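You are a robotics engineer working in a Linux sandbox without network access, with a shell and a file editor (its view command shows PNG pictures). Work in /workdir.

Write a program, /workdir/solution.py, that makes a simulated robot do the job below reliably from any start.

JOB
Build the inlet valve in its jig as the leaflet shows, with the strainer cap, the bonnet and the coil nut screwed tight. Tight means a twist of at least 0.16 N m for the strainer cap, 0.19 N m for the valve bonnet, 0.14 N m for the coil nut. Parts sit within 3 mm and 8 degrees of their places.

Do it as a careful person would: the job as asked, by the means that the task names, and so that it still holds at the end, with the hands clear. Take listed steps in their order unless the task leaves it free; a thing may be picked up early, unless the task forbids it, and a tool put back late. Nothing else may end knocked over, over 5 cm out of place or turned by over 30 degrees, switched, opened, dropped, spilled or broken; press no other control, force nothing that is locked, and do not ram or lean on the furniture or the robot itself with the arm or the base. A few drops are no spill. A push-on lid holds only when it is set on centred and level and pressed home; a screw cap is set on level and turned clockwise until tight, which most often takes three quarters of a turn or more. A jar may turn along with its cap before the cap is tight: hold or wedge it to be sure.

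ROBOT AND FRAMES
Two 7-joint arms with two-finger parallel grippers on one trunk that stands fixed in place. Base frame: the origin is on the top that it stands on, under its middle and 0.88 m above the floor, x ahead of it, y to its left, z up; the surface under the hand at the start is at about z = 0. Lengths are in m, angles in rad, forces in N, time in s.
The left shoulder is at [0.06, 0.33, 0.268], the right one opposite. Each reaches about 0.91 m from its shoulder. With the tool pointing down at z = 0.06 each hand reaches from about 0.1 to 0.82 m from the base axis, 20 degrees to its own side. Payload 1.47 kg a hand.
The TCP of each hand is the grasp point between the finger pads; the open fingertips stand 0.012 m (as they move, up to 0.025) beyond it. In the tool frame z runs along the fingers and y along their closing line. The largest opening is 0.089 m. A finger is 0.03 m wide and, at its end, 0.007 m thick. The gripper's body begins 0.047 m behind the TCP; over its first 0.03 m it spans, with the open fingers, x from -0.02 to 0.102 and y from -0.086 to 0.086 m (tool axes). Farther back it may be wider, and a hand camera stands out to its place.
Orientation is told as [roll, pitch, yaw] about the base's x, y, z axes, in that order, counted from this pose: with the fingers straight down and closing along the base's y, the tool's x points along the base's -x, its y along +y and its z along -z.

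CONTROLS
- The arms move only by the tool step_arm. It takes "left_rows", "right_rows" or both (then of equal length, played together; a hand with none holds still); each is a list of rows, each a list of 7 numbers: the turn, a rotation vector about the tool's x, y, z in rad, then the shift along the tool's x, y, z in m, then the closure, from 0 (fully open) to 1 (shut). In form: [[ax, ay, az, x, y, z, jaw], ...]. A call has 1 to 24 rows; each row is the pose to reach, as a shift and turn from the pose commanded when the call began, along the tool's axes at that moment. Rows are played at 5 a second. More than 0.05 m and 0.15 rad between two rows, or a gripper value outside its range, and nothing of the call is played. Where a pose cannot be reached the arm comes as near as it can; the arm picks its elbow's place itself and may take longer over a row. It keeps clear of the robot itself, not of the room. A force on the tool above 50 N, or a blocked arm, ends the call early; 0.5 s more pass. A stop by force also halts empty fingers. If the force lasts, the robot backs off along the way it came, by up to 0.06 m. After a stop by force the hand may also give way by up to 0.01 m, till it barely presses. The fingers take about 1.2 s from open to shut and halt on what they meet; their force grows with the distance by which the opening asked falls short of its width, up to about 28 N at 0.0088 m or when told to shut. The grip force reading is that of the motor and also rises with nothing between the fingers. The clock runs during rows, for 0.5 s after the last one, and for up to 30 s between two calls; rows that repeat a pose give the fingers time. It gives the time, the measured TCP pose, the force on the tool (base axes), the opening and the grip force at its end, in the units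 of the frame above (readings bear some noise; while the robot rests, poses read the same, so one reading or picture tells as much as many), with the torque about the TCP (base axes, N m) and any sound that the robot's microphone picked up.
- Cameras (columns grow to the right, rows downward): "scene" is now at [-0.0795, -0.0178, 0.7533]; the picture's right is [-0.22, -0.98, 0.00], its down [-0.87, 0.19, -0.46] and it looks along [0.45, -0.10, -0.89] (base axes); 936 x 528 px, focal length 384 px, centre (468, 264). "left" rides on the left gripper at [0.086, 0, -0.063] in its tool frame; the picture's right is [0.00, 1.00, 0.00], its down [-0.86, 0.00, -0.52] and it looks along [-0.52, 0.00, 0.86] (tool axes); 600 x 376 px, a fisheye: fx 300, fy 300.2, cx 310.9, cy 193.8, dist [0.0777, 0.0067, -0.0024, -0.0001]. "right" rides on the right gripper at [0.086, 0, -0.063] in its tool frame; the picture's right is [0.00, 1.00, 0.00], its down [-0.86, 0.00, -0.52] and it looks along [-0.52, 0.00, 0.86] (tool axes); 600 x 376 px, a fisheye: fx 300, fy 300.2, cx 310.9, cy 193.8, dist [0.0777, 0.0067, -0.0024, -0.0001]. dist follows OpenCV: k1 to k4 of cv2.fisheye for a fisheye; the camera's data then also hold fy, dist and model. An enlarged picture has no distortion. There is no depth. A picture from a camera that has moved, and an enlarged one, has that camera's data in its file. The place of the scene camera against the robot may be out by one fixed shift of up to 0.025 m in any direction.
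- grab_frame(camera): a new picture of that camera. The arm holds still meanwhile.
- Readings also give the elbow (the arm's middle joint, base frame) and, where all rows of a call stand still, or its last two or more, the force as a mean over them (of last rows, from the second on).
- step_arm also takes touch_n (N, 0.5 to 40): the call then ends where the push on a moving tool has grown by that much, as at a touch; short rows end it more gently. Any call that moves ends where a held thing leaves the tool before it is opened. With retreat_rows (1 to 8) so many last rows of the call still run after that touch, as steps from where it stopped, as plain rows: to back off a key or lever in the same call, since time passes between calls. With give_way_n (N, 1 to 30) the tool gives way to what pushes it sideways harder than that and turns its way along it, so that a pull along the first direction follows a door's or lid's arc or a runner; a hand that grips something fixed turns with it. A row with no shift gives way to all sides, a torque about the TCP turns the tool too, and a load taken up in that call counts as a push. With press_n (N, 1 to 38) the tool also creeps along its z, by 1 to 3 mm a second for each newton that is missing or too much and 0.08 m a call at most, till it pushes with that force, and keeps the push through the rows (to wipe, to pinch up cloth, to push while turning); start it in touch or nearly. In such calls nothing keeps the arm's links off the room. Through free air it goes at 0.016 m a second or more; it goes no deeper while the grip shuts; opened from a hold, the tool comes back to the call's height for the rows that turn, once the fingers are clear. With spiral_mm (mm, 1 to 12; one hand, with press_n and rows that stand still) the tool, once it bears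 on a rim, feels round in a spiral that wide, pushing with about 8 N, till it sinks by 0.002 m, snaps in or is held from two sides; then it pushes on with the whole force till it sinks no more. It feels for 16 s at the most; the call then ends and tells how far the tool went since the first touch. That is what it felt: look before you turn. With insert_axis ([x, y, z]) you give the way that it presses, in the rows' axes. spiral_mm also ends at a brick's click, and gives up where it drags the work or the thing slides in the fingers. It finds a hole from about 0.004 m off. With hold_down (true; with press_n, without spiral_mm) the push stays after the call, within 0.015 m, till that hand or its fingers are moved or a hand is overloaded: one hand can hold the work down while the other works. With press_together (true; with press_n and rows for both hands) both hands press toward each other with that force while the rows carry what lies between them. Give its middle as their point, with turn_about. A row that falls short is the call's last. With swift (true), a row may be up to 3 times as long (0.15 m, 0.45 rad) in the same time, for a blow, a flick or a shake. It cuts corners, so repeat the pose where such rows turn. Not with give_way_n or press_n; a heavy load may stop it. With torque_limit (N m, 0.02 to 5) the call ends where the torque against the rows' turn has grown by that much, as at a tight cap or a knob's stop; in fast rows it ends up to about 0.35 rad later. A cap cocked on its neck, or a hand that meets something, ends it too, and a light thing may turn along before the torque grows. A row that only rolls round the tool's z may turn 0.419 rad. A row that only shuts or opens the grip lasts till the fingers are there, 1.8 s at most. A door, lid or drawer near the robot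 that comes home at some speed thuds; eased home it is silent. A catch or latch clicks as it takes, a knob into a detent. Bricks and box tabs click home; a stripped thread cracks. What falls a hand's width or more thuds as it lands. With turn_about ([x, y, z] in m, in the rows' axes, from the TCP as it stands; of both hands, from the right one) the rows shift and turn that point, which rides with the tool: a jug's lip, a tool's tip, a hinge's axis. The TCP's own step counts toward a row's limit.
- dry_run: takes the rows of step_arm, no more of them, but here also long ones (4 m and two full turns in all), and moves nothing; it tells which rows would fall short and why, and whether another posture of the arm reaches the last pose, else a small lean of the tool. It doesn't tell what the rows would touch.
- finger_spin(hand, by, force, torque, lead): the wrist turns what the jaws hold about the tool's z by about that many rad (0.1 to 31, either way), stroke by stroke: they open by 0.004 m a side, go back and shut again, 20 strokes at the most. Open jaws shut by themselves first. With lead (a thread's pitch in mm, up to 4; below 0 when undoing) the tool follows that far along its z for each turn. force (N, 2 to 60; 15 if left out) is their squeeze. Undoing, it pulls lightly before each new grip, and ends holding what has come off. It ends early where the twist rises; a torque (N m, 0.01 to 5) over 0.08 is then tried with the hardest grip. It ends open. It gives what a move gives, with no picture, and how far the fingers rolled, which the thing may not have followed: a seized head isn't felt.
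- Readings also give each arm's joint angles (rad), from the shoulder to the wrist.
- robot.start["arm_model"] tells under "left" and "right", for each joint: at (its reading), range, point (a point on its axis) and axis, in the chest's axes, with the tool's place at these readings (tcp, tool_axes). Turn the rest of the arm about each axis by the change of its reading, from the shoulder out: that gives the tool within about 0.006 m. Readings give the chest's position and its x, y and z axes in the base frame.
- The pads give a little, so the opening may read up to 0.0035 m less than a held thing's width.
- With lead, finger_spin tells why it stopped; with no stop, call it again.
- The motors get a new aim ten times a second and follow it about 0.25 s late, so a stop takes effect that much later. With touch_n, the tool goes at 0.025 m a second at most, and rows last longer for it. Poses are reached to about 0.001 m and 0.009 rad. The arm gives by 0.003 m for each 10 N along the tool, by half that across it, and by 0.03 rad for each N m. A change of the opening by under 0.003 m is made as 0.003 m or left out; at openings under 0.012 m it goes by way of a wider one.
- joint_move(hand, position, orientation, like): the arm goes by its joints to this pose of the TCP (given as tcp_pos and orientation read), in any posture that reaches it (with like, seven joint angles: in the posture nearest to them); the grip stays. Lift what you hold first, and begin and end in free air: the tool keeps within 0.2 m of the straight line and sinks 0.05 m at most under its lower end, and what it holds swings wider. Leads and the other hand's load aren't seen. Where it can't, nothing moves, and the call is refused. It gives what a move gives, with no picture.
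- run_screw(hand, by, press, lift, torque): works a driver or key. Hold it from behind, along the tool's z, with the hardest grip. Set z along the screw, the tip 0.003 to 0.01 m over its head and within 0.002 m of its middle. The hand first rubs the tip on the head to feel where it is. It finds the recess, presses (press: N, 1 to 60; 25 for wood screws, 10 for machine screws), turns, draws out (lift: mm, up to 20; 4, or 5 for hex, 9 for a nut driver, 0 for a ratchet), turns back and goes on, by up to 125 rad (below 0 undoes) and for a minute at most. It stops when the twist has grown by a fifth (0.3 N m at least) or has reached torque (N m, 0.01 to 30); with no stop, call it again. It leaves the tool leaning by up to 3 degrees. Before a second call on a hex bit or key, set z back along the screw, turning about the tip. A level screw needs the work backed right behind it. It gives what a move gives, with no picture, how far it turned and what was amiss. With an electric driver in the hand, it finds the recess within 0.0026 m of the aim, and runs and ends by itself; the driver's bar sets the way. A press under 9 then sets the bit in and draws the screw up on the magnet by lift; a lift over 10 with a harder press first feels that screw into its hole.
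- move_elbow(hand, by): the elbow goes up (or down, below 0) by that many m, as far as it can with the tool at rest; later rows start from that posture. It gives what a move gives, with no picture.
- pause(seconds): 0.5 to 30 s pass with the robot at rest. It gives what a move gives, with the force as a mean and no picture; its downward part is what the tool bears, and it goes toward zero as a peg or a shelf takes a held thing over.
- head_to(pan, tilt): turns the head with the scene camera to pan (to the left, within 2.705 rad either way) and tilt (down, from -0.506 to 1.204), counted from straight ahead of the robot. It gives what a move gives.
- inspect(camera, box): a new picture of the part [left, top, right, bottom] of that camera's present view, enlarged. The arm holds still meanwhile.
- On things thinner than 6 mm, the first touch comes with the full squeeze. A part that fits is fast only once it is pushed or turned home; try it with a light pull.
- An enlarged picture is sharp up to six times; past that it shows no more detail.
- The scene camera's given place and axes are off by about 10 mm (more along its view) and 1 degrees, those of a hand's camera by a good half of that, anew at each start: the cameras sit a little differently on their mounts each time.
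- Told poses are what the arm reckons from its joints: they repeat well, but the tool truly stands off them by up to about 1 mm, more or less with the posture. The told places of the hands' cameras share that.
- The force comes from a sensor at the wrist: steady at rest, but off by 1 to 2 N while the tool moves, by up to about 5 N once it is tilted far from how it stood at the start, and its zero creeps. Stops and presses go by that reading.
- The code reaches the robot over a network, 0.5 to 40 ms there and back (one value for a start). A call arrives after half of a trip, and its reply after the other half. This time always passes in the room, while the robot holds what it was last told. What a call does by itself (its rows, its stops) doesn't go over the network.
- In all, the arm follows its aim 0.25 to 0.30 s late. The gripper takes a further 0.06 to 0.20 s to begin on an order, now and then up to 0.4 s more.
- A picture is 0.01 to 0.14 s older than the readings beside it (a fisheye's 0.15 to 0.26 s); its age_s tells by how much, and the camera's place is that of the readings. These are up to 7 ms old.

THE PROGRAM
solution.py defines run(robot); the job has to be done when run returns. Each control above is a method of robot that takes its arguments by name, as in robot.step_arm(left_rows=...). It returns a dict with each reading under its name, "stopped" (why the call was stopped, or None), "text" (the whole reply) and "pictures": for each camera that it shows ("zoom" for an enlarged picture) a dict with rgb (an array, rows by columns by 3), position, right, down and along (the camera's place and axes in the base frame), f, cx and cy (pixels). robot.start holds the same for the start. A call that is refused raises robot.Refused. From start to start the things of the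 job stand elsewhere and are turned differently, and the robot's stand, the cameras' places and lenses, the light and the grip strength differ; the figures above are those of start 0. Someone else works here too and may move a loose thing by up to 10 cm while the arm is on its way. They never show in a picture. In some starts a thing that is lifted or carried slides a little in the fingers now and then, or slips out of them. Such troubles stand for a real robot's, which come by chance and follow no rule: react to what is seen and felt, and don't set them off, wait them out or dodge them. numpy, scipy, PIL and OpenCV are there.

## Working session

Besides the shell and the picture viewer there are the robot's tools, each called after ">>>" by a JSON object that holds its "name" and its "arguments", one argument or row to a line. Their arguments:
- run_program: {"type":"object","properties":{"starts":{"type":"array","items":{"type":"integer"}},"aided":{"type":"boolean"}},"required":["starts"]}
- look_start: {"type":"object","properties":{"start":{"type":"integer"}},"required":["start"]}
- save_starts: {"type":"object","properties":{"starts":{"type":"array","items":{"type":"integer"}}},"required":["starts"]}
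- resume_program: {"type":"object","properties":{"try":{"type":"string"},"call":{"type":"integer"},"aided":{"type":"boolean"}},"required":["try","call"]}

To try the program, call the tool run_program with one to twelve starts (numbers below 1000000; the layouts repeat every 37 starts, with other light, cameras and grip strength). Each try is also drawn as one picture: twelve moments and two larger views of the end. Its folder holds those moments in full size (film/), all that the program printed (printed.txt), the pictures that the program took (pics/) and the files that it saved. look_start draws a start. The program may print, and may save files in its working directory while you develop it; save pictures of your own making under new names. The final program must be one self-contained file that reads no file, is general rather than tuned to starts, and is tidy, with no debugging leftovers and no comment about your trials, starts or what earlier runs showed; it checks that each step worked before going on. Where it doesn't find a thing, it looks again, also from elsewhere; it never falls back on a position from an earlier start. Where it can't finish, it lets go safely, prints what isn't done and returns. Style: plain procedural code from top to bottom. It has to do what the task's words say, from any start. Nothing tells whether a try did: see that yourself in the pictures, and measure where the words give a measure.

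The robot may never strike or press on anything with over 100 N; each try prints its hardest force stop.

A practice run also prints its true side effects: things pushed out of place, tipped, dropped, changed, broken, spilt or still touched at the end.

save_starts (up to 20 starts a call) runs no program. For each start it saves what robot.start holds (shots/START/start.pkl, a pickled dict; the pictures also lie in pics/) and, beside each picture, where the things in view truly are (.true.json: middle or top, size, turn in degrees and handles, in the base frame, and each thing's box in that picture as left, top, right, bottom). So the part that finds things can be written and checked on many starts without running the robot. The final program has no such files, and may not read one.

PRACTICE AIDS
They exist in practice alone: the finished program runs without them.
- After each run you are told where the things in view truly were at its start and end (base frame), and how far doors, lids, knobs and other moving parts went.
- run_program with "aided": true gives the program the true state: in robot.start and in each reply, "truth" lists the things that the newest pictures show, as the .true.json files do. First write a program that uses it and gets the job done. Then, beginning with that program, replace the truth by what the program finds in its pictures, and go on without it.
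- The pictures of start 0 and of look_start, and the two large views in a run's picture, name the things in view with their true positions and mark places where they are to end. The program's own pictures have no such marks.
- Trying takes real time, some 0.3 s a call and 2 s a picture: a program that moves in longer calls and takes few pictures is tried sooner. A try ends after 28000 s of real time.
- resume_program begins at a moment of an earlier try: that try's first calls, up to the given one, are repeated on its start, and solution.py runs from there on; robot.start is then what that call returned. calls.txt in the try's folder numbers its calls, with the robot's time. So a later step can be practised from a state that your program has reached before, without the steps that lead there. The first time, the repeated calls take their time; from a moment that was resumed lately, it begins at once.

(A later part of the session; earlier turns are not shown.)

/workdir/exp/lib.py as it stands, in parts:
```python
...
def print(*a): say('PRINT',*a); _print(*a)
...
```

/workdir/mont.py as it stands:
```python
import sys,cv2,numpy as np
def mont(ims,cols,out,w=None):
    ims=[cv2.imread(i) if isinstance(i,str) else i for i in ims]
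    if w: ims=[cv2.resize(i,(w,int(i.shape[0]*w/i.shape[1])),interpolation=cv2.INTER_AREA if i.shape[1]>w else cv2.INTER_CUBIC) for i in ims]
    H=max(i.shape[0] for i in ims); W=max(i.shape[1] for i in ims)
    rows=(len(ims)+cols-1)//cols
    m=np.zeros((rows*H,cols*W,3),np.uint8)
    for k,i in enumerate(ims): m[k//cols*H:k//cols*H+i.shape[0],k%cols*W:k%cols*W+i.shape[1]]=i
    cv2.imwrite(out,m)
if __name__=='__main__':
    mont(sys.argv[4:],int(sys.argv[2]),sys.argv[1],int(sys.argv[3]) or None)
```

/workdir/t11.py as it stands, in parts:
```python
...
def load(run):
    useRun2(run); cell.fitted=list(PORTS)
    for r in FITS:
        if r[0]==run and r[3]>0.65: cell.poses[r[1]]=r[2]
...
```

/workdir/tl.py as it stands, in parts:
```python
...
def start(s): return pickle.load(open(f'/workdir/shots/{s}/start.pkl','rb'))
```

```bash
cd /workdir && cat src/80_assembly.py; cat exp/lib.py; cat exp/drop.py; cat resume.py
```

```text
# ---------------------------------------------------------------- building the valve

# In the leaflet's order: what each part goes onto, the height of its foot over the foot of that and the
# height of the fingertips over its own foot (mm), and the twist (N m) that it has to be screwed to.
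STEPS = {
    "mesh strainer": ("small port", 10, 27.5, 0),
    "strainer cap": ("small port", 28, 8, 0.16),
    "valve diaphragm": ("large port", 24, 13.5, 0),
    "valve plunger": ("valve diaphragm", 4, 20, 0),
    "plunger spring": ("valve plunger", 34, 4, 0),
    "valve bonnet": ("large port", 28.5, 9, 0.19),
    "solenoid coil": ("valve bonnet", 22, 16, 0),
    "coil nut": ("valve bonnet", 58.5, 4, 0.14),
}
LEAD = 1.5  # of the threads, in mm
THREAD = 10 * MM  # a part that is to be screwed on comes to rest up to about so far above its seat
DRAG = 1 * DEG  # by how much the nut takes the coil along as it comes tight
EITHER_WAY_UP = ("mesh strainer", "plunger spring")


def seat(name):
    """The pose in which a part belongs; the coil's terminals point away from the robot."""
    base, height = STEPS[name][:2]
    middle = cell.poses[base][:3, 3] + (height * MM - PARTS[base].half + PARTS[name].half) * UP
    return frame(middle, cell.poses["large port"][:3, :3]) @ spin(DRAG)


def top_grasps(name):
    """Ways to take an upright part from straight above that also suit its seat; the best first."""
    part, pose = PARTS[name], cell.poses[name]
    tips = STEPS[name][2] * MM - part.half
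    width = 2 * max(radius for radius, _, high in part.grips if high > tips)
    tools = pointing_down(pose[:3, 3] + (tips + fingertip(width)) * UP, np.arange(32) * 11.25 * DEG)
    found = []
    for hand in HANDS:
        solids = obstacles(hand, [name])
        room, starts = arm_room(hand, tools, width, solids)
        costs = shortfall(finger_room(tools, width, solids, part_solids(name, pose)), 1.3 * MM, 3.5 * MM)
        costs = costs + shortfall(room, 3 * MM, 30 * MM) + mistrust(hand, tools)
        if part.marks:
            room = arm_room(hand, seat(name) @ inverse(pose) @ tools, width, solids)[0]
            costs = costs + shortfall(room, 3 * MM, 15 * MM)
        costs = costs + 0.2 * (hand != cell.hand) + 0.03 * length(starts - joints(hand))
        found += [SimpleNamespace(name=name, hand=hand, grasp=grasp, width=width, posture=start, cost=cost)
                  for grasp, start, cost in zip(tools, starts, costs) if cost < np.inf]
    return sorted(found, key=lambda move: move.cost)


def upright_tilts(name):
    return [0, np.pi] if name in EITHER_WAY_UP else [0]


def next_move(name):
    """The best move that stands a part up, or else one that puts it where that is easier; None if there is none."""
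    pose, rests, tried = cell.poses[name], PARTS[name].rests, []
    options = [(move.cost, move) for move in moves(name, upright_tilts(name))[:1]]
    if not options or options[0][0] > 2.2:
        for move in moves(name, rests[:1]):
            unlike = all(length((move.rest - rest)[:3].T) @ [0, 0, 1, 4] > 0.65 for rest in tried)
            if unlike and len(tried) < 10 and all(move.cost + 1 < cost for cost, _ in options):
                tried.append(move.rest)
                cell.poses[name] = move.rest
                options += [(move.cost + 0.3 + onward.cost, move) for onward in moves(name, upright_tilts(name))[:1]]
        cell.poses[name] = pose
    options = options or [(move.cost, move) for move in moves(name, rests)]
    return min(options, key=lambda option: option[0])[1] if options else None


def clearing_move(name):
    """A move that takes away a loose part which keeps the hands from the named one."""
    known, place = dict(cell.poses), cell.poses[name][:3, 3]
    loose = [other for other in known if other != name and other not in cell.fitted]
    for other in sorted(loose, key=lambda other: length(known[other][:3, 3] - place))[:3]:
        del cell.poses[other]
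        if moves(name, np.r_[0, PARTS[name].rests]):
            cell.poses.update(known)
            away = moves(other, np.r_[0, PARTS[other].rests])
            if away:
                return min(away, key=lambda move: move.cost - 5 * min(length(move.rest[:3, 3] - place), 0.3))
    cell.poses.update(known)
    raise Trouble(f"there is no room to take the {name}")


def make_ready(name):
    """Stands a part upright where a hand can take it from above, if need be by way of its side; gives that grasp."""
    for moves_left in range(6, -1, -1):
        if name in EITHER_WAY_UP and tilt(cell.poses[name]) > 90 * DEG:
            cell.poses[name] = cell.poses[name] @ frame(axes=turn([np.pi, 0, 0]))
        ready = top_grasps(name) if tilt(cell.poses[name]) < 4 * DEG else []
        if ready:
            return ready[0]
        if moves_left:
            move = next_move(name) or clearing_move(name)
            pick(move)
            set_down(move.leans, move.rest)
            find(move.name)
    raise Trouble(f"the {name} doesn't stay upright")


def insert(name):
    """Brings the part in the hand beside its seat, looks at the seat and lowers the part into it, or onto its thread."""
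    held, part, (base, _, _, twist) = cell.held, PARTS[name], STEPS[name]
    hand, top = held.hand, max(cell.poses[other][2, 3] + PARTS[other].half for other in cell.fitted)
    lift = max(max(top + 0.02, 0.075) - seat(name)[2, 3] + part.half, 0.04)
    turns = spin(np.zeros(1) if part.marks else COMPASS)
    if go_to_best(hand, raised(seat(name) @ turns @ inverse(held.pose), lift) @ frame([-0.04, 0, 0]), 0) is None:
        raise Trouble(f"the {hand} arm finds no clear way to the valve")
    if not glance(hand, base):
        raise Trouble(f"the {base} isn't in sight")
    aim = frame(seat(name)[:3, 3], cell.aim[hand][:3, :3])
    if glide(hand, raised(aim @ frame(-held.pose[:3, 3]), lift)):
        raise Trouble(f"the {name} met something on its way")
    has_slid()
    if tilt(aim @ held.pose) > 3 * DEG:
        raise Trouble(f"the {name} has swung in the fingers")
    offsets = [0 * UP, *polar(1.6 * MM, np.array([0, 180, 60, 240, 120, 300]) * DEG, 0)]
    while offsets and holding():
        offset = offsets.pop(0)
        goal = aim @ frame(offset - held.pose[:3, 3])
        glide(hand, raised(goal, lift))
        height = lower(hand, goal)
        if height < 3.5 * MM + THREAD * (twist > 0) and holding():
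            if not (twist and offset.any()):
                return
            offsets = [0 * UP]  # it has passed what was in its way, and goes onto the middle of its thread
        lift = height + 4 * MM
    raise Trouble(f"the {name} doesn't go down into its seat")


def screw_on(name):
    """Turns the part in the hand clockwise till it takes twice the twist asked for; it is let go."""
    held, rolled = cell.held, 0
    hand, start = held.hand, tool(held.hand)[2, 3]
    cell.held, cell.poses[name] = None, tool(hand) @ held.pose
    while rolled < 60:
        reply = order("finger_spin", hand=hand, by=15, force=25, torque=2 * STEPS[name][3], lead=LEAD)
        cell.aim[hand], cell.closure[hand] = tool(hand), 1 - opening(hand) / 0.089
        rolled += reply["fingers rolled"]
        if reply["stopped"]:
            break
        place = np.r_[seat(name)[:2, 3], max(start - rolled * LEAD * MM / (2 * np.pi), start - 5 * MM)]
        glide(hand, pointing_down(place, np.arctan2(-cell.aim[hand][1, 0], -cell.aim[hand][0, 0])))
    rise(hand)
    if "rose to the torque" not in (reply["stopped"] or ""):
        raise Trouble(f"the {name} doesn't come tight")


def fit_seated(name, shots):
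    """The pose near its seat in which pictures show a part, and its score."""
    part = PARTS[name]
    for shot in shots:
        shot.screens = [(PARTS[other], cell.poses[other]) for other in cell.fitted]
    poses = np.array([raised(seat(name), height * MM) for height in range(0, 13, 2)])
    for pixel in (part.size / 30, part.size / 60):
        views = [study(shot, pixel) for shot in shots]
        poses = np.concatenate([slide(part, pose[None], views, 4)[0] for pose in poses])
    poses = refine(part, poses, views, leeway(1 * MM, [1 * DEG, 1 * DEG, 3 * DEG]))
    pose = poses[scored(part, poses, views).argmax()]
    pose = turned_to_marks(part, pose, views) if part.marks else pose
    poses = refine(part, pose[None], views, leeway(1 * MM, [1 * DEG, 1 * DEG, 3 * DEG]))
    return poses[0], scored(part, poses, views)[0]


def look_at_seat(name):
    """Looks at a part's seat from several sides; tells whether the part is there, and takes note of how it sits."""
    cell.poses[name] = seat(name)
    shots = list(look_round(seat(name)[:3, 3], 1.5 * PARTS[name].size + 0.015, 3))
    if not shots:
        raise Trouble(f"no hand gets a view of the seat of the {name}")
    cell.poses[name], score = fit_seated(name, shots)
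    return score > 0.6


def sits(name, proud=0.0):
    """Whether a part was last seen straight in its seat, or up to so far above it."""
    error = inverse(seat(name)) @ cell.poses[name]
    straight = length(turn_vector(error[:3, :3])) < 3.5 * DEG if PARTS[name].marks else tilt(error) < 6 * DEG
    return straight and length(error[:3, 3] - error[2, 3].clip(0, proud) * UP) < 2.5 * MM


def put_in(name, again):
    """Takes a part to its seat from where it is, screws it tight if it has a thread, and checks how it sits."""
    threaded = STEPS[name][3] > 0
    if again or tilt(cell.poses[name]) > 4 * DEG:
        over_seat = name in cell.poses and length((cell.poses[name] - seat(name))[:2, 3]) < 0.02
        if not (over_seat and look_at_seat(name)):
            find(name)
    if threaded or not sits(name):
        move = make_ready(name)
        if threaded and sits(name, THREAD):
            grip(move)
        else:
            pick(move)
            insert(name)
        if threaded:
            screw_on(name)
        else:
            release()
        if not (look_at_seat(name) and sits(name)):
            raise Trouble(f"the {name} doesn't sit right")
    cell.poses[name] = frame(np.r_[cell.poses[name][:2, 3], seat(name)[2, 3]], seat(name)[:3, :3])
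    cell.fitted.append(name)


def recover():
    """Gets the hand up after a trouble, and free of what it holds."""
    hand, held, loaded = cell.hand, cell.held, holding()
    if held and not loaded:
        below = (tool(hand) @ held.pose)[:3, 3] * [1, 1, 0] + (BOARD_TOP + PARTS[held.name].half) * UP
        cell.held, cell.poses[held.name] = None, frame(below)
    if not loaded:
        set_fingers(hand, opening(hand) + SLACK)
    if tool(hand)[2, 3] < 0.1 or gaps(dots(tool(hand)[None, :3, 3]), valve_solids()).min() < 0.05:
        rise(hand)
    if loaded:
        has_slid()
        set_down(upright_tilts(held.name), tool(hand) @ held.pose)


def let_go():
    """Lowers what the hand holds until it touches something, and leaves it there."""
    glide(cell.hand, raised(tool(cell.hand), -tool(cell.hand)[2, 3]), 4 * MM, touch_n=3)
    release()


def works(step, *arguments):
    """Runs a step; tells whether it worked, and prints why if it didn't."""
    try:
        step(*arguments)
    except (Trouble, cell.robot.Refused) as trouble:
        print(f"Trouble: {trouble}.")
        return False
    return True


def fit(name):
    """Does one step of the leaflet; after a trouble the hand is got free, and it goes on from where the part is."""
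    for attempt in range(9):
        if works(put_in, name, attempt > 0):
            return
        if not any(works(recover) for _ in range(3)) and cell.held:
            let_go()
    raise Trouble(f"the {name} doesn't go in")


def find_parts():
    """Looks over the bench and measures how each loose part lies."""
    tiles, board = survey(0), raised(cell.board, BOARD_TOP)[None]
    for pixel in (2 * MM, 1 * MM):
        board = refine(BOARD, board, [study(tile, pixel) for tile in tiles], leeway([0.02, 0.02, FIXED], [FIXED, FIXED, 0.1]))
    cell.board = raised(board[0], -board[0, 2, 3])
    for name in PLAINEST_FIRST:
        find(name, tiles)


def begin(robot):
    cell.robot, cell.reading, cell.hand, cell.held = robot, robot.start, "left", None
    cell.board, cell.leaflet, cell.poses, cell.fitted, cell.failed = None, None, {}, list(PORTS), []
    cell.aim = {hand: tool(hand) for hand in HANDS}
    cell.parked = {hand: joints(hand) for hand in HANDS}
    cell.closure = dict.fromkeys(HANDS, 0.0)
    cell.mount = dict.fromkeys(HANDS, CAMERA)
    cell.wood = dict.fromkeys(HANDS, np.array([0.16, -0.32, 4.9]))


def run(robot):
    begin(robot)
    try:
        find_bench()
        find_parts()
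        for name in STEPS:
            fit(name)
    except (Trouble, robot.Refused) as trouble:
        print(f"Stopped: {trouble}. Not fitted: {', '.join(name for name in STEPS if name not in cell.fitted)}.")
    for hand in HANDS:
        works(park, hand)
import pickle, time, base64, zlib, traceback
JM=[]; SHOTS=[]; TT={}; TAG=['']; CK={}
np.set_printoptions(suppress=True,linewidth=170,precision=4)
LOG=[]
def say(*a): LOG.append(f"[{cell.reading['t']:6.1f}] "+' '.join(map(str,a)))
_print=print
def print(*a): say('PRINT',*a); _print(*a)
def desc(P): return f"({P[0,3]*1e3:.1f},{P[1,3]*1e3:.1f},{P[2,3]*1e3:.1f}) tilt {tilt(P)/DEG:.1f} az {np.arctan2(P[1,2],P[0,2])/DEG:.0f}"
def pitch_of(T): return np.arctan2(T[2,0],-T[2,2])/DEG
_photo=photograph
def photograph(hand,target,radius):
    s=_photo(hand,target,radius)
    SHOTS.append(SimpleNamespace(**{**vars(s),'rgb':cv2.imencode('.jpg',s.rgb,[1,97,cv2.IMWRITE_JPEG_SAMPLING_FACTOR,cv2.IMWRITE_JPEG_SAMPLING_FACTOR_444])[1],'views':{},'tag':TAG[0],'target':np.array(target),'width':opening(hand),
        't':cell.reading['t'],'held':cell.held and SimpleNamespace(**vars(cell.held)),'poses':dict(cell.poses),'fitted':list(cell.fitted),'truth':dict(TT)}))
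    return s
_order=order
def order(control,**k):
    q0=joints(k['hand']) if control=='joint_move' else None
    try: r=_order(control,**k)
    except cell.robot.Refused as e:
        say('    REFUSED',control,str(e)[:60],q0,np.round(k.get('like',[]),2)); JM.append((cell.reading['t'],k.get('hand'),q0,k.get('like'),None)); raise
    if q0 is not None:
        q1=joints(k['hand']); JM.append((cell.reading['t'],k['hand'],q0,k['like'],q1))
        if np.abs(q1-k['like']).max()>0.2: say('    POSTURE',k['hand'],q0.round(2),'like',np.round(k['like'],2),'got',q1.round(2))
    tr=r.get('truth') or []
    for t in (tr['things'] if isinstance(tr,dict) else tr): TT[t['name']]=t
    odd=[x for x in r if x not in KEYS and not any(w in x for w in('mean force','joints allow','times; it has','stopped in row'))]
    h=k.get('hand') or ('left' if 'left_rows' in k else 'right' if 'right_rows' in k else cell.hand)
    st=r.get('stopped')
    if st or odd or control=='finger_spin' or 'press_n' in k:
        say('   ',control,{a:b for a,b in k.items() if 'rows' not in a and a not in('like','position','orientation','hand')},'->',st and st.replace("the force on the tool changed by as much as was asked; the commanded pose now lies on the row's line, as far along as the tool got",'TOUCH'),{x:r[x] for x in odd if x not in str(st)} or '','xyz',(tool(h)[:3,3]*1e3).round(1),'F',r.get(h+'_contact_force'),'T',r.get(h+'_wrist_torque'),'w %.1f'%(opening(h)*1e3))
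    if VERBOSE and control in VERBOSE: say(r['text'])
    return r
VERBOSE=[]
KEYS={'stopped','text','t','chest position','chest axes','head pan, tilt','pictures','arm_model','truth'}|{h+'_'+k for h in HANDS for k in('tcp_pos','orientation','contact_force','wrist_torque','grip_width','gripper_force','joint angles','elbow')}
def wrap(fn,before=None,after=None):
    f=globals()[fn]
    def g(*a,**k):
        if before: before(*a,**k)
        r=f(*a,**k)
        if after: after(r,*a,**k)
        return r
    globals()[fn]=g
def checkpoint(name):
    st={k:v for k,v in vars(cell).items() if k!='robot'}
    st['reading']={k:v for k,v in cell.reading.items() if k not in('pictures','text')}
    s=cell.robot.start
    start={'arm_model':s['arm_model'],'chest position':s['chest position'],'pictures':{h:{**s['pictures'][h],'rgb':np.zeros(s['pictures'][h]['rgb'].shape[:2]+(0,))} for h in HANDS}}
    CK[name+'@%.1f'%cell.reading['t']]=pickle.dumps((st,start))
def save():
    checkpoint('end'); pickle.dump(JM,open('jm.pkl','wb'))
    open('log.txt','w').write('\n'.join(LOG)+'\n')
    pickle.dump(SHOTS,open('shots.pkl','wb')); pickle.dump(TT,open('truth.pkl','wb')); pickle.dump(CK,open('ck.pkl','wb'))
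    pickle.dump((cell.board,cell.leaflet,cell.mount,cell.wood,cell.poses),open('cal.pkl','wb'))
def tagged(t): TAG[0]=t
def err(name):
    if name in TT and name in cell.poses: return 'truth '+str(np.array(TT[name]['centre'])*1e3)+' tilt '+str(TT[name]['tilt'])
    return ''
wrap('find_bench',lambda: tagged('bench'))
wrap('survey',lambda s: (tagged('tile'),say('survey',s)))
wrap('measure',lambda n,p: tagged('m:'+n),lambda r,n,p: say('measure',n,desc(cell.poses[n]) if r else ('NOT at',p),err(n)))
wrap('fit',lambda n: (CUR.__setitem__(0,n),checkpoint(n),say('=====',n)))
wrap('grip',lambda m: (tagged('p:'+m.name),say('pick',m.hand,m.name,'pitch %.0f w %.1f cost %.2f'%(pitch_of(m.grasp),m.width*1e3,m.cost),m.posture.round(1))),lambda r,m: say('  picked w %.1f grip %.1f'%(opening(m.hand)*1e3,cell.reading[m.hand+'_gripper_force']),'held',cell.held.pose[:3,3]*1e3,'F',cell.reading[m.hand+'_contact_force']))
wrap('set_down',lambda l,n: (tagged('s:'+cell.held.name),say('set_down',desc(n))))
wrap('release',lambda: say('  release pitch %.0f'%pitch_of(tool(cell.hand)),desc(tool(cell.hand)@cell.held.pose)))
wrap('look_at_seat',lambda n: tagged('c:'+n))
def seatsay(r,n,shots):
    d=inverse(seat(n))@r[0]
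    say('  seated? d',(r[0][:3,3]-seat(n)[:3,3]).round(4)*1e3,'tilt %.1f yaw %.1f score %.2f'%(tilt(d)/DEG,np.arctan2(d[1,0],d[0,0])/DEG,r[1]),err(n),TT.get(n,{}).get('yaw'))
wrap('fit_seated',None,seatsay)
def heldsay(r,shot,held):
    d=r[1][:3,3]-r[0][:3,3]; a=turn_vector(r[1][:3,:3]@held.pose[:3,:3].T)[1]/DEG
    say('  in hand dx %.1f dz %.1f swing %.1f score %.2f %.2f'%(d[0]*1e3,d[2]*1e3,a,r[2],r[3]),'SLID' if r[3]>r[2]+0.12 else '')
wrap('fit_held',None,heldsay)
wrap('insert',lambda n: (checkpoint('insert '+n),tagged('i:'+n)))
wrap('lower',None,lambda r,*a,**k: say('  lowered, above goal by %.1f'%(r*1e3)))
wrap('screw_on',lambda n: checkpoint('screw '+n))
wrap('recover',lambda: checkpoint('recover '+CUR[0]))
CUR=['']
_sight=sight
def sight(name,shot,*a):
    P=cell.poses[name]; r=_sight(name,shot,*a)
    say('  sight',name,r,'moved',(cell.poses[name]-P)[:3,3]*1e3,err(name)); return r
class Proxy:
    def __init__(s,robot,start): s._r=robot; s.start={**robot.start,**start}
    def __getattr__(s,k): return getattr(s._r,k)
def restore(robot):
    st,start=pickle.loads(zlib.decompress(base64.b64decode(RESUME[1])))
    vars(cell).update(st); cell.robot=Proxy(robot,start)
_put_in=put_in
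def put_in(name,again):
    again=again or vars(cell).pop('again',False); return _put_in(name,again)
RESUME=None
_run=run
def run(robot):
    t0=time.time()
    try:
        if RESUME: restore(robot); resumed(RESUME[0])
        else: _run(robot)
    except Exception: say(traceback.format_exc()); _print('EXC',traceback.format_exc().strip().split('\n')[-1])
    finally:
        save(); print('real',round(time.time()-t0),'cpu',round(time.process_time()),'MB',__import__('resource').getrusage(0).ru_maxrss//1024)
def resumed(key):
    name=key.split('@')[0]; names=list(STEPS)
    if name not in STEPS:
        what,name=name.split(' ',1)
        first=names.index(name); CUR[0]=name
        if what=='recover': works(recover); cell.again=True
        else:
            if what=='insert': insert(name)
            screw_on(name) if STEPS[name][3] else release()
            look_at_seat(name); cell.fitted.append(name); first+=1
    else: first=names.index(name)
    for name in names[first:]: fit(name)
    for hand in HANDS: park(hand)
# stress test: lets parts fall over or beside the valve, once each
_glance=glance; DROPPED=set(); RNG=[None]
def glance(hand,name):
    r=_glance(hand,name); held=cell.held
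    if RNG[0] is None: RNG[0]=np.random.default_rng(int(abs(cell.mount['left'][0,3])*1e8)+DROPSEED)
    g=RNG[0]
    if held and held.name not in DROPPED:
        DROPPED.add(held.name)
        if g.uniform()<0.55:
            off=polar(g.choice([0.001,g.uniform(0.005,0.02),g.uniform(0.02,0.045),g.uniform(0.02,0.045)]),g.uniform(0,6.28),0)
            P=cell.aim[hand].copy(); P[:2,3]+=(seat(held.name)[:3,3]+off-(P@held.pose)[:3,3])[:2]
            glide(hand,P); print('FORCED DROP',held.name,(off*1e3).round())
            set_fingers(hand,held.width+0.012); set_fingers(hand,0)
            raise Trouble('forced')
    return r
DROPSEED=0
"""python3 resume.py RUN 'key prefix' [extra files]: builds solution.py that resumes there; prints the call number."""
import sys,pickle,zlib,base64,subprocess
run,key=sys.argv[1:3]
CK=pickle.load(open(f'/workdir/runs/{run}/ck.pkl','rb'))
ks=[k for k in CK if k.startswith(key)]
if not ks: print(list(CK)); sys.exit()
k=ks[0]; t=float(k.split('@')[1])
calls=[l.split() for l in open(f'/workdir/runs/{run}/calls.txt')]
c=[l for l in calls if len(l)>2 and abs(float(l[1])-t)<0.16]
subprocess.run(['python3','/workdir/build.py','exp/lib.py',*sys.argv[3:]])
open('/workdir/solution.py','a').write(f"\nRESUME=({k!r},{base64.b64encode(zlib.compress(CK[k]))!r})\n")
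print(k,c)
```

```bash
cd /workdir && ls runs | tail -30; ls runs/*/jm.pkl; grep -h "REFUSED\|POSTURE" runs/03[2-5]*/log.txt | cut -c1-260 | head -80
```

```text
028_start1119
028_start1121
029_start7
030_start1112
031_start1116
031_start1117
031_start1124
031_start1126
031_start1130
031_start1133
031_start1141
031_start1145
032_start1117
032_start1127
032_start1133
032_start1134
032_start1135
032_start1138
032_start1139
032_start1145
033_start1138
034_start1112
034_start1115
034_start1122
034_start1123
034_start1129
034_start1131
034_start1132
034_start1140
035_start1131
runs/035_start1131/jm.pkl
[ 307.6]     REFUSED joint_move it found no way there; nothing moved
[1094.8]     REFUSED joint_move it found no way there; nothing moved
[1094.8]     REFUSED joint_move it found no way there; nothing moved
[1094.8]     REFUSED joint_move it found no way there; nothing moved
[1094.8]     REFUSED joint_move it found no way there; nothing moved
[1094.8]     REFUSED joint_move it found no way there; nothing moved
[ 241.9]     REFUSED joint_move it found no way there; nothing moved
[ 143.4]     REFUSED joint_move it found no way there; nothing moved
[ 706.1]     REFUSED joint_move it found no way there; nothing moved
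[ 602.7]     REFUSED joint_move it found no way there; nothing moved
[ 602.7]     REFUSED joint_move it found no way there; nothing moved
[ 602.7]     REFUSED joint_move it found no way there; nothing moved
[ 602.7]     REFUSED joint_move it found no way there; nothing moved
[ 724.1]     REFUSED joint_move it found no way there; nothing moved
[ 148.7]     REFUSED joint_move it found no way there; nothing moved
[ 149.8]     REFUSED joint_move it found no way there; nothing moved
[ 466.7]     REFUSED joint_move it found no way there; nothing moved
[ 395.0]     REFUSED joint_move it found no way there; nothing moved
[  98.6]     REFUSED joint_move it found no way there; nothing moved
[ 100.2]     REFUSED joint_move it found no way there; nothing moved
[ 101.5]     REFUSED joint_move it found no way there; nothing moved
[ 102.5]     REFUSED joint_move it found no way there; nothing moved
[ 112.3]     REFUSED joint_move it found no way there; nothing moved
[ 113.5]     REFUSED joint_move it found no way there; nothing moved
[  96.0]     REFUSED joint_move it found no way there; nothing moved [ 0.36  -0.873  0.031  2.676 -0.213  1.115  1.129] [ 0.61 -0.66  0.04  3.02 -0.25  1.26  2.74]
[  97.7]     REFUSED joint_move it found no way there; nothing moved [ 0.483 -0.77   0.038  2.852 -0.234  1.187  1.932] [ 0.61 -0.66  0.04  3.02 -0.25  1.26  2.74]
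[  98.9]     REFUSED joint_move it found no way there; nothing moved [ 0.538 -0.719  0.049  2.939 -0.239  1.225  2.332] [ 0.61 -0.66  0.04  3.02 -0.25  1.26  2.74]
[ 100.0]     REFUSED joint_move it found no way there; nothing moved [ 0.583 -0.688  0.037  2.978 -0.253  1.248  2.545] [ 0.61 -0.66  0.04  3.02 -0.25  1.26  2.74]
[ 109.5]     REFUSED joint_move it found no way there; nothing moved [ 0.621 -0.796  0.213  3.063 -0.29   0.876  2.011] [ 0.61 -0.66  0.04  3.02 -0.25  1.26  2.74]
[ 110.7]     REFUSED joint_move it found no way there; nothing moved [ 0.586 -0.735  0.162  3.046 -0.246  1.063  2.354] [ 0.61 -0.66  0.04  3.02 -0.25  1.26  2.74]
[ 205.2]     POSTURE right [ 0.52 -0.29 -0.02  2.69 -0.    0.74 -2.23] like [ 1.23 -0.02 -0.    2.41 -0.    0.76  2.41] got [ 0.97 -0.02  0.26  2.4   0.    0.76  2.41]
[ 209.0]     POSTURE right [ 0.97 -0.02  0.26  2.4   0.    0.76  2.41] like [ 1.24 -0.01 -0.    2.39 -0.    0.76  0.84] got [ 0.96 -0.    0.28  2.38  0.    0.77  0.84]
[ 212.9]     POSTURE right [ 0.96 -0.    0.28  2.38  0.    0.77  0.84] like [ 1.25 -0.01 -0.    2.39 -0.    0.76 -0.71] got [ 0.94 -0.01  0.3   2.39  0.    0.76 -0.72]
[ 651.6]     POSTURE left [ 0.01 -0.48  0.05  1.99 -0.18  1.85  2.37] like [ 0.63  0.06 -0.    1.8  -0.41  1.35  0.43] got [ 0.42  0.06  0.22  1.8  -0.42  1.35  0.44]
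[1004.1]     REFUSED joint_move it found no way there; nothing moved [ 0.234 -0.859  0.049  2.691 -0.175  1.087  1.183] [ 0.61 -0.66  0.04  3.02 -0.26  1.26  2.74]
[1005.8]     REFUSED joint_move it found no way there; nothing moved [ 0.414 -0.759  0.052  2.855 -0.211  1.176  1.957] [ 0.61 -0.66  0.04  3.02 -0.26  1.26  2.74]
[1007.0]     REFUSED joint_move it found no way there; nothing moved [ 0.508 -0.709  0.045  2.937 -0.234  1.22   2.342] [ 0.61 -0.66  0.04  3.02 -0.26  1.26  2.74]
[1011.7]     POSTURE right [ 0.62 -1.03  0.19  2.43 -0.16  1.62  1.48] like [ 0.77 -1.35  0.33  1.93 -0.1   2.02  0.65] got [ 1.47 -1.07  0.42  1.89 -0.37  2.18  1.26]
[1026.3]     REFUSED joint_move it found no way there; nothing moved [-0.375 -1.41   0.332  3.067  0.665  1.625  0.136] [-0.34 -1.92  0.67  3.06  1.23  2.01 -0.06]
[1026.3]     REFUSED joint_move it found no way there; nothing moved [-0.375 -1.41   0.332  3.067  0.665  1.625  0.136] [-0.36 -1.67  0.5   3.06  0.95  1.82  0.04]
[1052.7]     REFUSED joint_move it found no way there; nothing moved [ 0.36  -0.876  0.031  2.677 -0.215  1.119  1.133] [ 0.61 -0.67  0.04  3.02 -0.26  1.27  2.74]
[1054.3]     REFUSED joint_move it found no way there; nothing moved [ 0.48  -0.773  0.04   2.85  -0.232  1.194  1.934] [ 0.61 -0.67  0.04  3.02 -0.26  1.27  2.74]
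[1055.6]     REFUSED joint_move it found no way there; nothing moved [ 0.541 -0.724  0.04   2.939 -0.243  1.229  2.33 ] [ 0.61 -0.67  0.04  3.02 -0.26  1.27  2.74]
[1056.6]     REFUSED joint_move it found no way there; nothing moved [ 0.585 -0.698  0.033  2.983 -0.255  1.251  2.536] [ 0.61 -0.67  0.04  3.02 -0.26  1.27  2.74]
```

```bash
cd /workdir && cat dev.py t32.py t24.py sub.py build.py; python3 -c "
import pickle
s=pickle.load(open('shots/0/start.pkl','rb'))
for h in ('left','right'): print(h, s['arm_model'][h])
"
```

```text
import glob,pickle,sys,json,time
from types import SimpleNamespace as NS
for f in sorted(glob.glob('/workdir/src/*.py')): exec(compile(open(f).read(),f,'exec'),globals())
from mont import mont
np.set_printoptions(suppress=True,linewidth=170,precision=4)
def loadshots(run):
    out=[]
    for s in pickle.load(open(f'/workdir/runs/{run}/shots.pkl','rb')):
        if isinstance(s,dict):
            s=NS(hand=s['hand'],tool=s['tcp'],rgb=s['rgb'],focal=s['f'],centre=np.array([s['cx'],s['cy']]),range=length((s['tcp']@CAMERA)[:3,3]-s['target']),tag=s['tag'],target=s['target'])
        if s.rgb.ndim<3: s.rgb=cv2.imdecode(s.rgb,1)
        s.screens=[]; out.append(s)
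    return out
def overlay(shot,items,col=(255,0,255),im=None):
    v=NS(pose=shot.tool@cell.mount[shot.hand],focal=shot.focal,centre=shot.centre,screens=[])
    im=shot.rgb[...,::-1].copy() if im is None else im
    for part,pose in items:
        P,W,seen=outline(part,pose,v)
        for u in project(v,P)[seen]: cv2.circle(im,tuple(np.round(u*8).astype(int)),9,col,-1,cv2.LINE_AA,3)
    return im
cell.mount={h:CAMERA for h in HANDS}; cell.wood={h:np.zeros(3) for h in HANDS}
import tl
class Fake:
    Refused=RuntimeError
    def __init__(s,n):
        s.start=tl.start(n); s.r={k:v for k,v in s.start.items() if k!='pictures'}; s.log=[]
    def setq(s,h,q):
        T=chain(h,np.array(q))[0]; s.r=dict(s.r); s.r[h+'_joint angles']=list(q); s.r[h+'_tcp_pos']=T[:3,3]
        s.r[h+'_orientation']=Rotation.from_matrix(T[:3,:3]@TOOL_DOWN).as_euler('xyz'); s.r['stopped']=None; return s.r
    def joint_move(s,hand,position,like,orientation): s.log.append((hand,np.round(like,2))); return s.setq(hand,like)
    def pause(s,seconds): return s.r
def setup(n):
    cell.robot=Fake(n); cell.reading=cell.robot.r; cell.held=None; cell.poses={}
    cell.aim={h:tool(h) for h in HANDS}; cell.closure={h:0. for h in HANDS}; cell.fitted=[]; cell.failed=[]; cell.hand='right'
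    cell.parked={h:postures(h,pointing_down(PARKING[h],0.,0.3))[0] for h in HANDS}
    T=tl.truth(n); cell.board=frame([0.3,-0.17 if n%37 in(16,20,28,32) else -0.12,0]); cell.leaflet=frame([0.5,cell.board[1,3],0])
    if 'valve leaflet' in T:
        L=T['valve leaflet']; cell.leaflet=frame([*L['centre'][:2],0])@spin((L['yaw']+90)*DEG)@frame([-L['size'][1]/2,0,0])
    return T
def put(h,p,yaw,pitch=0):
    q,ok=postures(h,pointing_down(p,yaw,pitch)); assert ok; cell.reading=cell.robot.setq(h,q); cell.aim[h]=tool(h)
NAMES=list(PARTS)[:8]
def useRun(run):
    b,l,m,w,p=pickle.load(open(f'/workdir/runs/{run}/cal.pkl','rb'))
    n=int(run.split('start')[1]); setup(n%37)
    cell.board,cell.leaflet,cell.mount,cell.wood,cell.poses=b,l,m,w,dict(p)
    return loadshots(run),tl.truth(n%37)
def useRun2(run):
    S,T=useRun(run); T=pickle.load(open(f'/workdir/runs/{run}/truth.pkl','rb'))
    tiles=[s for s in S if s.tag=='tile']; b=raised(cell.board,BOARD_TOP)
    for px in (2*MM,1*MM): b=refine(BOARD,b[None],[study(s,px) for s in tiles],leeway([0.02,0.02,FIXED],[FIXED,FIXED,0.1]))[0]
    cell.board=raised(b,-b[2,3]); return S,T
def crop(s,part,pose,n=220,c=None):
    v=study(s,1e-5); c=pose[:3,3] if c is None else c; u=project(v,c); h=int(1.25*size(part)/v.pixel)+4
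    im=cv2.resize(cv2.getRectSubPix(s.rgb[...,::-1].copy(),(2*h,2*h),tuple(map(float,u))),(n,n),interpolation=cv2.INTER_AREA if 2*h>n else cv2.INTER_CUBIC)
    Q,W,seen=outline(part,pose,v)
    for q in ((project(v,Q)[seen]-u)/h+1)*n/2-0.5: cv2.circle(im,tuple(np.round(q*8).astype(int)),6,(255,0,255),-1,cv2.LINE_AA,3)
    return im
R14=[f'014_start{r}' for r in (77,81,82,84,88,90,91,97,98,99,105,109)]
def size(p): return p.size
def useCk(run,key):
    CK=pickle.load(open(f'/workdir/runs/{run}/ck.pkl','rb'))
    k=[k for k in CK if k.startswith(key)][0]
    st,start=pickle.loads(CK[k]); setup(int(run.split('start')[1])%37)
    vars(cell).update(st); cell.robot.start={**cell.robot.start,**{a:b for a,b in start.items() if a!='pictures'}}; cell.robot.r=dict(cell.reading)
    return k
import pickle,sys,numpy as np
np.set_printoptions(suppress=True,linewidth=200,precision=2)
J=pickle.load(open(f'runs/{sys.argv[1]}/jm.pkl','rb'))
d=np.array([np.abs(j[4]-j[3]).max() for j in J if j[4] is not None]); print(len(d),np.percentile(d,[50,90,99,100]))
for t,h,q0,l,q1 in J:
    if float(sys.argv[2])<=t<=float(sys.argv[3]): print(round(t,1),h,q0,np.array(l),q1 if q1 is None else q1-l)
"""Monte-Carlo coverage of the planner for dropped parts: t24.py seed count"""
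from t22 import *
rng=np.random.default_rng(int(sys.argv[1])); bad=0; N=int(sys.argv[2]); k=0
while k<N:
    n=rng.integers(37); T=scene(n); i=rng.integers(8); name=list(STEPS)[i]; part=PARTS[name]
    for o in list(STEPS)[:i]: cell.poses[o]=seat(o); cell.fitted.append(o)
    for o in list(STEPS)[i+1:]:
        if o in T and abs(T[o]['tilt'])<3: cell.poses[o]=frame(T[o]['centre'])
    lean=rng.choice(np.r_[0,part.rests/DEG,part.rests[:1]/DEG,part.rests[:1]/DEG]); az=rng.uniform(-180,180)
    x,y=cell.board[:2,3]+rng.uniform(-1,1,2)*(BOARD_HALF+0.05)
    P=rest(name,x,y,lean,az)
    g=gaps(carry_balls(P,part_balls(part)),list(obstacles('right',[name]))+column_solids('right'))
    if g.min()<-0.0005 or np.abs(g[:2]).min()>0.001: continue
    k+=1; cell.poses[name]=P
    if name in EITHER_WAY_UP and lean>90: continue
    if lean==0 and top_grasps(name): continue
    r=show(name); loc=(np.array([x,y])-cell.board[:2,3]).round(3)
    if 'NONE' in r or float(r.split('cost ')[1][:4])>2.6: print(f"({n},'{name}',{x:.4f},{y:.4f},{lean:.0f},{az:.0f}),",loc,r[:60],flush=True); bad+='NONE' in r
print('bad',bad,'of',N)
def sub(f,a,b):
    import glob
    f=glob.glob(f'/workdir/src/{f}*.py')[0] if f[0].isdigit() else f
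    s=open(f).read(); assert s.count(a)==1,(f,a,s.count(a)); open(f,'w').write(s.replace(a,b))
def redef(f,name,new):
    import glob,re
    f=glob.glob(f'/workdir/src/{f}*.py')[0]; s=open(f).read(); a=s.index(f'def {name}(')
    m=re.search(r'\n\n\n(?=\S)',s[a:]); b=a+m.start()+1 if m else len(s)
    open(f,'w').write(s[:a]+new.strip('\n')+'\n'+s[b:])
import sys,glob
s=''.join(open(f).read() for f in sorted(glob.glob('/workdir/src/*.py')))
for f in sys.argv[1:]: s+='\n'+open(f).read()
open('/workdir/solution.py','w').write(s.rstrip()+'\n')
left {'at': [0.5126, -0.12078, 0.20612, 1.89316, 0.02496, 1.36589, -2.42932], 'range': [[-3.05433, 3.05433], [-2.02458, 2.05949], [-3.05433, 3.05433], [-0.05236, 3.15905], [-3.05433, 3.05433], [-1.65806, 3.10669], [-3.05433, 3.05433]], 'point': [[0.06, 0.33, 0.0], [0.06, 0.33, 0.0], [0.0293, 0.3473, 0.2909], [0.0684, 0.3129, 0.2971], [0.3329, 0.082, 0.3035], [0.3329, 0.082, 0.3035], [0.3905, 0.0323, 0.2066]], 'axis': [[0.0, 0.0, -1.0], [0.4905, 0.8715, 0.0], [0.1049, -0.0591, -0.9927], [0.6572, 0.7534, 0.0246], [-0.7412, 0.6399, 0.2027], [0.6535, 0.7569, 0.0002], [-0.0008, 0.0004, 1.0]], 'slides': [False, False, False, False, False, False, False], 'tcp': [0.3906, 0.0322, 0.0568], 'tool_axes': [[-1.0, 0.0, -0.0008], [0.0, 1.0, -0.0004], [0.0008, -0.0004, -1.0]]}
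right {'at': [-1.12958, -0.63914, 0.00611, 2.50158, 0.00367, 1.2788, 2.01568], 'range': [[-3.05433, 3.05433], [-2.02458, 2.05949], [-3.05433, 3.05433], [-0.05236, 3.15905], [-3.05433, 3.05433], [-1.65806, 3.10669], [-3.05433, 3.05433]], 'point': [[0.06, -0.33, 0.0], [0.06, -0.33, 0.0], [-0.0146, -0.172, 0.2352], [0.0036, -0.2099, 0.2665], [0.1547, -0.526, 0.2423], [0.1547, -0.526, 0.2423], [0.1874, -0.5946, 0.1453]], 'axis': [[0.0, 0.0, 1.0], [0.9042, 0.4271, 0.0], [-0.2548, 0.5393, 0.8026], [0.9021, 0.4315, -0.0036], [0.4123, -0.8645, -0.2876], [0.9026, 0.4305, -0.0001], [0.0, -0.0003, -1.0]], 'slides': [False, False, False, False, False, False, False], 'tcp': [0.1874, -0.5947, -0.0045], 'tool_axes': [[-1.0, -0.0001, 0.0], [-0.0001, 1.0, -0.0003], [0.0, -0.0003, -1.0]]}
```

```bash
cd /workdir && head -20 runs/035_start1131/calls.txt | cut -c1-200; ls runs/035_start1131; grep -n "robot's body" runs/*/log.txt | cut -c1-330 | head -20
```

```text
1 1.7 s joint_move
2 2.8 s pause
3 2.8 s inspect
4 4.2 s joint_move
5 5.7 s joint_move
6 6.7 s joint_move
7 8.0 s joint_move
8 9.2 s joint_move
9 10.8 s joint_move
10 12.4 s joint_move
11 14.7 s joint_move
12 15.8 s pause
13 15.8 s inspect
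14 18.1 s joint_move
15 19.2 s pause
16 19.2 s inspect
17 25.1 s joint_move
18 26.2 s pause
19 26.2 s inspect
20 27.8 s joint_move
cal.pkl
calls.txt
ck.pkl
film
film.png
jm.pkl
log.txt
pics
printed.txt
shots.pkl
solution.py
truth.pkl
runs/035_start1131/log.txt:118:[ 925.7]     step_arm {'touch_n': 5} -> None {'left hand out of reach, approached as far as the arm can': "row 9 (row 9: the arm would meet the robot's body; short by 0.003 m and 0.0 rad)"} xyz [ 176.6 -342.4   81.2] F [1.2, -0.4, -0.1] T [0.05, 0.17, -0.08] w 36.8
runs/035_start1131/log.txt:119:[ 926.6]     step_arm {'touch_n': 5} -> None {'left hand out of reach, approached as far as the arm can': "row 2 (row 2: the arm would meet the robot's body; short by 0.005 m and 0.0 rad)"} xyz [ 176.9 -342.2   80.2] F [1.0, -0.3, -0.1] T [0.04, 0.14, -0.06] w 36.8
runs/035_start1131/log.txt:124:[ 957.4]     step_arm {'touch_n': 5} -> None {'left hand out of reach, approached as far as the arm can': "row 5 (row 5: the arm would meet the robot's body; short by 0.006 m and 0.0 rad)"} xyz [ 179.6 -335.9  102.6] F [0.6, -0.3, 0.1] T [0.05, 0.08, -0.05] w 37.7
runs/035_start1131/log.txt:125:[ 958.4]     step_arm {'touch_n': 5} -> None {'left hand out of reach, approached as far as the arm can': "row 2 (row 2: the arm would meet the robot's body; short by 0.006 m and 0.0 rad)"} xyz [ 179.6 -335.9  102.6] F [0.6, -0.2, 0.4] T [0.05, 0.07, -0.05] w 37.7
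runs/035_start1131/log.txt:130:[ 993.6]     step_arm {'touch_n': 5} -> None {'right hand out of reach, approached as far as the arm can': "row 10 (row 10: the arm would meet the robot's body; short by 0.007 m and 0.0 rad)"} xyz [ 176.9 -342.8   80.9] F [-0.1, -1.0, -0.9] T [0.11, 0.06, -0.06] w 36.4
runs/035_start1131/log.txt:131:[ 994.6]     step_arm {'touch_n': 5} -> None {'right hand out of reach, approached as far as the arm can': "row 2 (row 2: the arm would meet the robot's body; short by 0.005 m and 0.0 rad)"} xyz [ 177.3 -342.9   79.8] F [0.0, -1.1, -1.0] T [0.13, 0.07, -0.07] w 36.4
runs/035_start1131/log.txt:142:[1043.4]     step_arm {'touch_n': 5} -> None {'right hand out of reach, approached as far as the arm can': "row 5 (row 5: the arm would meet the robot's body; short by 0.006 m and 0.0 rad)"} xyz [ 179.4 -335.5  102.1] F [0.5, -0.7, -1.3] T [0.03, 0.15, -0.06] w 36.4
runs/035_start1131/log.txt:143:[1044.3]     step_arm {'touch_n': 5} -> None {'right hand out of reach, approached as far as the arm can': "row 2 (row 2: the arm would meet the robot's body; short by 0.006 m and 0.0 rad)"} xyz [ 179.5 -335.5  102.2] F [0.3, -0.6, -1.3] T [0.03, 0.12, -0.04] w 36.4
```

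```bash
cd /workdir && awk '/\[ 9[0-9][0-9]|\[10[0-9][0-9]|\[11[0-9][0-9]/' runs/035_start1131/log.txt | cut -c1-250 | head -120
```

```text
[ 900.3]     step_arm {'touch_n': 3} -> stopped in row 8 (left hand): TOUCH  xyz [ 264.  -147.4  102.6] F [0.8, -0.2, 0.1] T [0.04, 0.07, 0.0] w 41.6
[ 900.3]   lowered, above goal by 0.3
[ 900.3]   release pitch 0 (264.2,-147.4,80.8) tilt 0.4 az -129
[ 912.9]   seated? d [-0.4  0.   0.2] tilt 0.4 yaw 0.3 score 1.02 truth [ 269. -147.   80.] tilt 0 -89.0
[ 912.9] ===== coil nut
[ 912.9] pick left coil nut pitch -30 w 28.0 cost 1.11 [1.2 0.8 0.1 1.2 0.5 1.1 1.4]
[ 923.2]   sight coil nut True moved [-0.5807 -0.3368  0.    ] truth [ 170. -345.   19.] tilt 0
[ 925.7]     step_arm {'touch_n': 5} -> None {'left hand out of reach, approached as far as the arm can': "row 9 (row 9: the arm would meet the robot's body; short by 0.003 m and 0.0 rad)"} xyz [ 176.6 -342.4   81.2] F [1.2, -0.4, -0.1] T [0.05, 0.17
[ 926.6]     step_arm {'touch_n': 5} -> None {'left hand out of reach, approached as far as the arm can': "row 2 (row 2: the arm would meet the robot's body; short by 0.005 m and 0.0 rad)"} xyz [ 176.9 -342.2   80.2] F [1.0, -0.3, -0.1] T [0.04, 0.14
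[ 926.6] PRINT Trouble: the fingers don't get down to the coil nut.
[ 948.5] measure coil nut (169.7,-345.0,19.0) tilt 0.0 az -90 truth [ 170. -345.   19.] tilt 0
[ 948.5] pick left coil nut pitch -30 w 28.0 cost 1.11 [1.2 0.7 0.1 1.5 0.6 0.8 1.6]
[ 955.7]   sight coil nut True moved [ 0.3032 -0.3315  0.    ] truth [ 170. -345.   19.] tilt 0
[ 957.4]     step_arm {'touch_n': 5} -> None {'left hand out of reach, approached as far as the arm can': "row 5 (row 5: the arm would meet the robot's body; short by 0.006 m and 0.0 rad)"} xyz [ 179.6 -335.9  102.6] F [0.6, -0.3, 0.1] T [0.05, 0.08,
[ 958.4]     step_arm {'touch_n': 5} -> None {'left hand out of reach, approached as far as the arm can': "row 2 (row 2: the arm would meet the robot's body; short by 0.006 m and 0.0 rad)"} xyz [ 179.6 -335.9  102.6] F [0.6, -0.2, 0.4] T [0.05, 0.07,
[ 958.4] PRINT Trouble: the fingers don't get down to the coil nut.
[ 977.3] measure coil nut (169.9,-345.0,19.0) tilt 0.0 az -90 truth [ 170. -345.   19.] tilt 0
[ 977.3] pick right coil nut pitch -30 w 28.0 cost 1.18 [ 0.1 -0.6  0.   2.9 -0.1  1.4 -0.2]
[ 990.9]   sight coil nut True moved [ 0.4482 -0.2477  0.    ] truth [ 170. -345.   19.] tilt 0
[ 993.6]     step_arm {'touch_n': 5} -> None {'right hand out of reach, approached as far as the arm can': "row 10 (row 10: the arm would meet the robot's body; short by 0.007 m and 0.0 rad)"} xyz [ 176.9 -342.8   80.9] F [-0.1, -1.0, -0.9] T [0.11, 
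[ 994.6]     step_arm {'touch_n': 5} -> None {'right hand out of reach, approached as far as the arm can': "row 2 (row 2: the arm would meet the robot's body; short by 0.005 m and 0.0 rad)"} xyz [ 177.3 -342.9   79.8] F [0.0, -1.1, -1.0] T [0.13, 0.0
[ 994.6] PRINT Trouble: the fingers don't get down to the coil nut.
[1004.1]     REFUSED joint_move it found no way there; nothing moved [ 0.234 -0.859  0.049  2.691 -0.175  1.087  1.183] [ 0.61 -0.66  0.04  3.02 -0.26  1.26  2.74]
[1005.8]     REFUSED joint_move it found no way there; nothing moved [ 0.414 -0.759  0.052  2.855 -0.211  1.176  1.957] [ 0.61 -0.66  0.04  3.02 -0.26  1.26  2.74]
[1007.0]     REFUSED joint_move it found no way there; nothing moved [ 0.508 -0.709  0.045  2.937 -0.234  1.22   2.342] [ 0.61 -0.66  0.04  3.02 -0.26  1.26  2.74]
[1011.7]     POSTURE right [ 0.62 -1.03  0.19  2.43 -0.16  1.62  1.48] like [ 0.77 -1.35  0.33  1.93 -0.1   2.02  0.65] got [ 1.47 -1.07  0.42  1.89 -0.37  2.18  1.26]
[1026.3]     REFUSED joint_move it found no way there; nothing moved [-0.375 -1.41   0.332  3.067  0.665  1.625  0.136] [-0.34 -1.92  0.67  3.06  1.23  2.01 -0.06]
[1026.3]     REFUSED joint_move it found no way there; nothing moved [-0.375 -1.41   0.332  3.067  0.665  1.625  0.136] [-0.36 -1.67  0.5   3.06  0.95  1.82  0.04]
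[1032.0] measure coil nut (170.0,-345.0,19.0) tilt 0.0 az -90 truth [ 170. -345.   19.] tilt 0
[1032.0] pick right coil nut pitch -30 w 28.0 cost 1.14 [ 1.  -0.9 -0.6  2.9 -0.5  1.6  0. ]
[1041.7]   sight coil nut True moved [ 0.078  -0.4161  0.    ] truth [ 170. -345.   19.] tilt 0
[1043.4]     step_arm {'touch_n': 5} -> None {'right hand out of reach, approached as far as the arm can': "row 5 (row 5: the arm would meet the robot's body; short by 0.006 m and 0.0 rad)"} xyz [ 179.4 -335.5  102.1] F [0.5, -0.7, -1.3] T [0.03, 0.1
[1044.3]     step_arm {'touch_n': 5} -> None {'right hand out of reach, approached as far as the arm can': "row 2 (row 2: the arm would meet the robot's body; short by 0.006 m and 0.0 rad)"} xyz [ 179.5 -335.5  102.2] F [0.3, -0.6, -1.3] T [0.03, 0.1
[1044.3] PRINT Trouble: the fingers don't get down to the coil nut.
[1052.7]     REFUSED joint_move it found no way there; nothing moved [ 0.36  -0.876  0.031  2.677 -0.215  1.119  1.133] [ 0.61 -0.67  0.04  3.02 -0.26  1.27  2.74]
[1054.3]     REFUSED joint_move it found no way there; nothing moved [ 0.48  -0.773  0.04   2.85  -0.232  1.194  1.934] [ 0.61 -0.67  0.04  3.02 -0.26  1.27  2.74]
[1055.6]     REFUSED joint_move it found no way there; nothing moved [ 0.541 -0.724  0.04   2.939 -0.243  1.229  2.33 ] [ 0.61 -0.67  0.04  3.02 -0.26  1.27  2.74]
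[1056.6]     REFUSED joint_move it found no way there; nothing moved [ 0.585 -0.698  0.033  2.983 -0.255  1.251  2.536] [ 0.61 -0.67  0.04  3.02 -0.26  1.27  2.74]
[1066.0] measure coil nut (169.8,-345.1,19.0) tilt 0.0 az -90 truth [ 170. -345.   19.] tilt 0
[1066.0] pick right coil nut pitch 60 w 28.0 cost 1.64 [ 1.7  0.6 -1.4  2.5  0.2  1.6  2.6]
[1086.5]   sight coil nut True moved [ 0.1711 -0.2307  0.    ] truth [ 170. -345.   19.] tilt 0
[1094.0]   picked w 27.2 grip 28.3 held [-13.0098   0.      22.8614] F [0.4, -2.0, -1.1]
[1096.3] set_down (370.2,-239.9,19.0) tilt 0.0 az -23
[1101.5]   in hand dx 0.2 dz -0.1 swing 0.7 score 1.00 1.01 
[1109.7]     step_arm {'touch_n': 3} -> stopped in row 9 (right hand): TOUCH  xyz [ 374.9 -227.8   41.6] F [1.2, -1.0, -0.7] T [-0.01, 0.14, -0.2] w 26.7
[1109.7]   lowered, above goal by -0.1
[1109.7]   release pitch 60 (369.8,-240.1,18.9) tilt 0.1 az 41
[1129.9] measure coil nut (370.1,-239.9,19.0) tilt 0.0 az -90 truth [ 370. -240.   19.] tilt 0
[1129.9] pick right coil nut pitch 0 w 28.0 cost 0.00 [ 0.3 -0.3 -0.   2.7 -0.   0.7  2.2]
[1134.4]   sight coil nut True moved [-0.0133  0.1381  0.    ] truth [ 370. -240.   19.] tilt 0
[1141.5]   picked w 27.2 grip 27.2 held [ 0.1101  0.     22.4994] F [1.0, 0.0, -0.4]
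[1147.8]   sight valve bonnet True moved [ 0.3464 -0.2663 -0.    ] truth [ 265. -148.   76.] tilt 0
[1150.0]   in hand dx -0.1 dz 0.1 swing 0.4 score 1.03 1.03 
[1155.6]     step_arm {'touch_n': 4} -> stopped in row 18 (right hand): TOUCH  xyz [ 265.1 -148.3  135.9] F [-0.2, -0.2, -0.4] T [0.01, 0.02, -0.01] w 26.7
[1155.6]   lowered, above goal by 7.4
```

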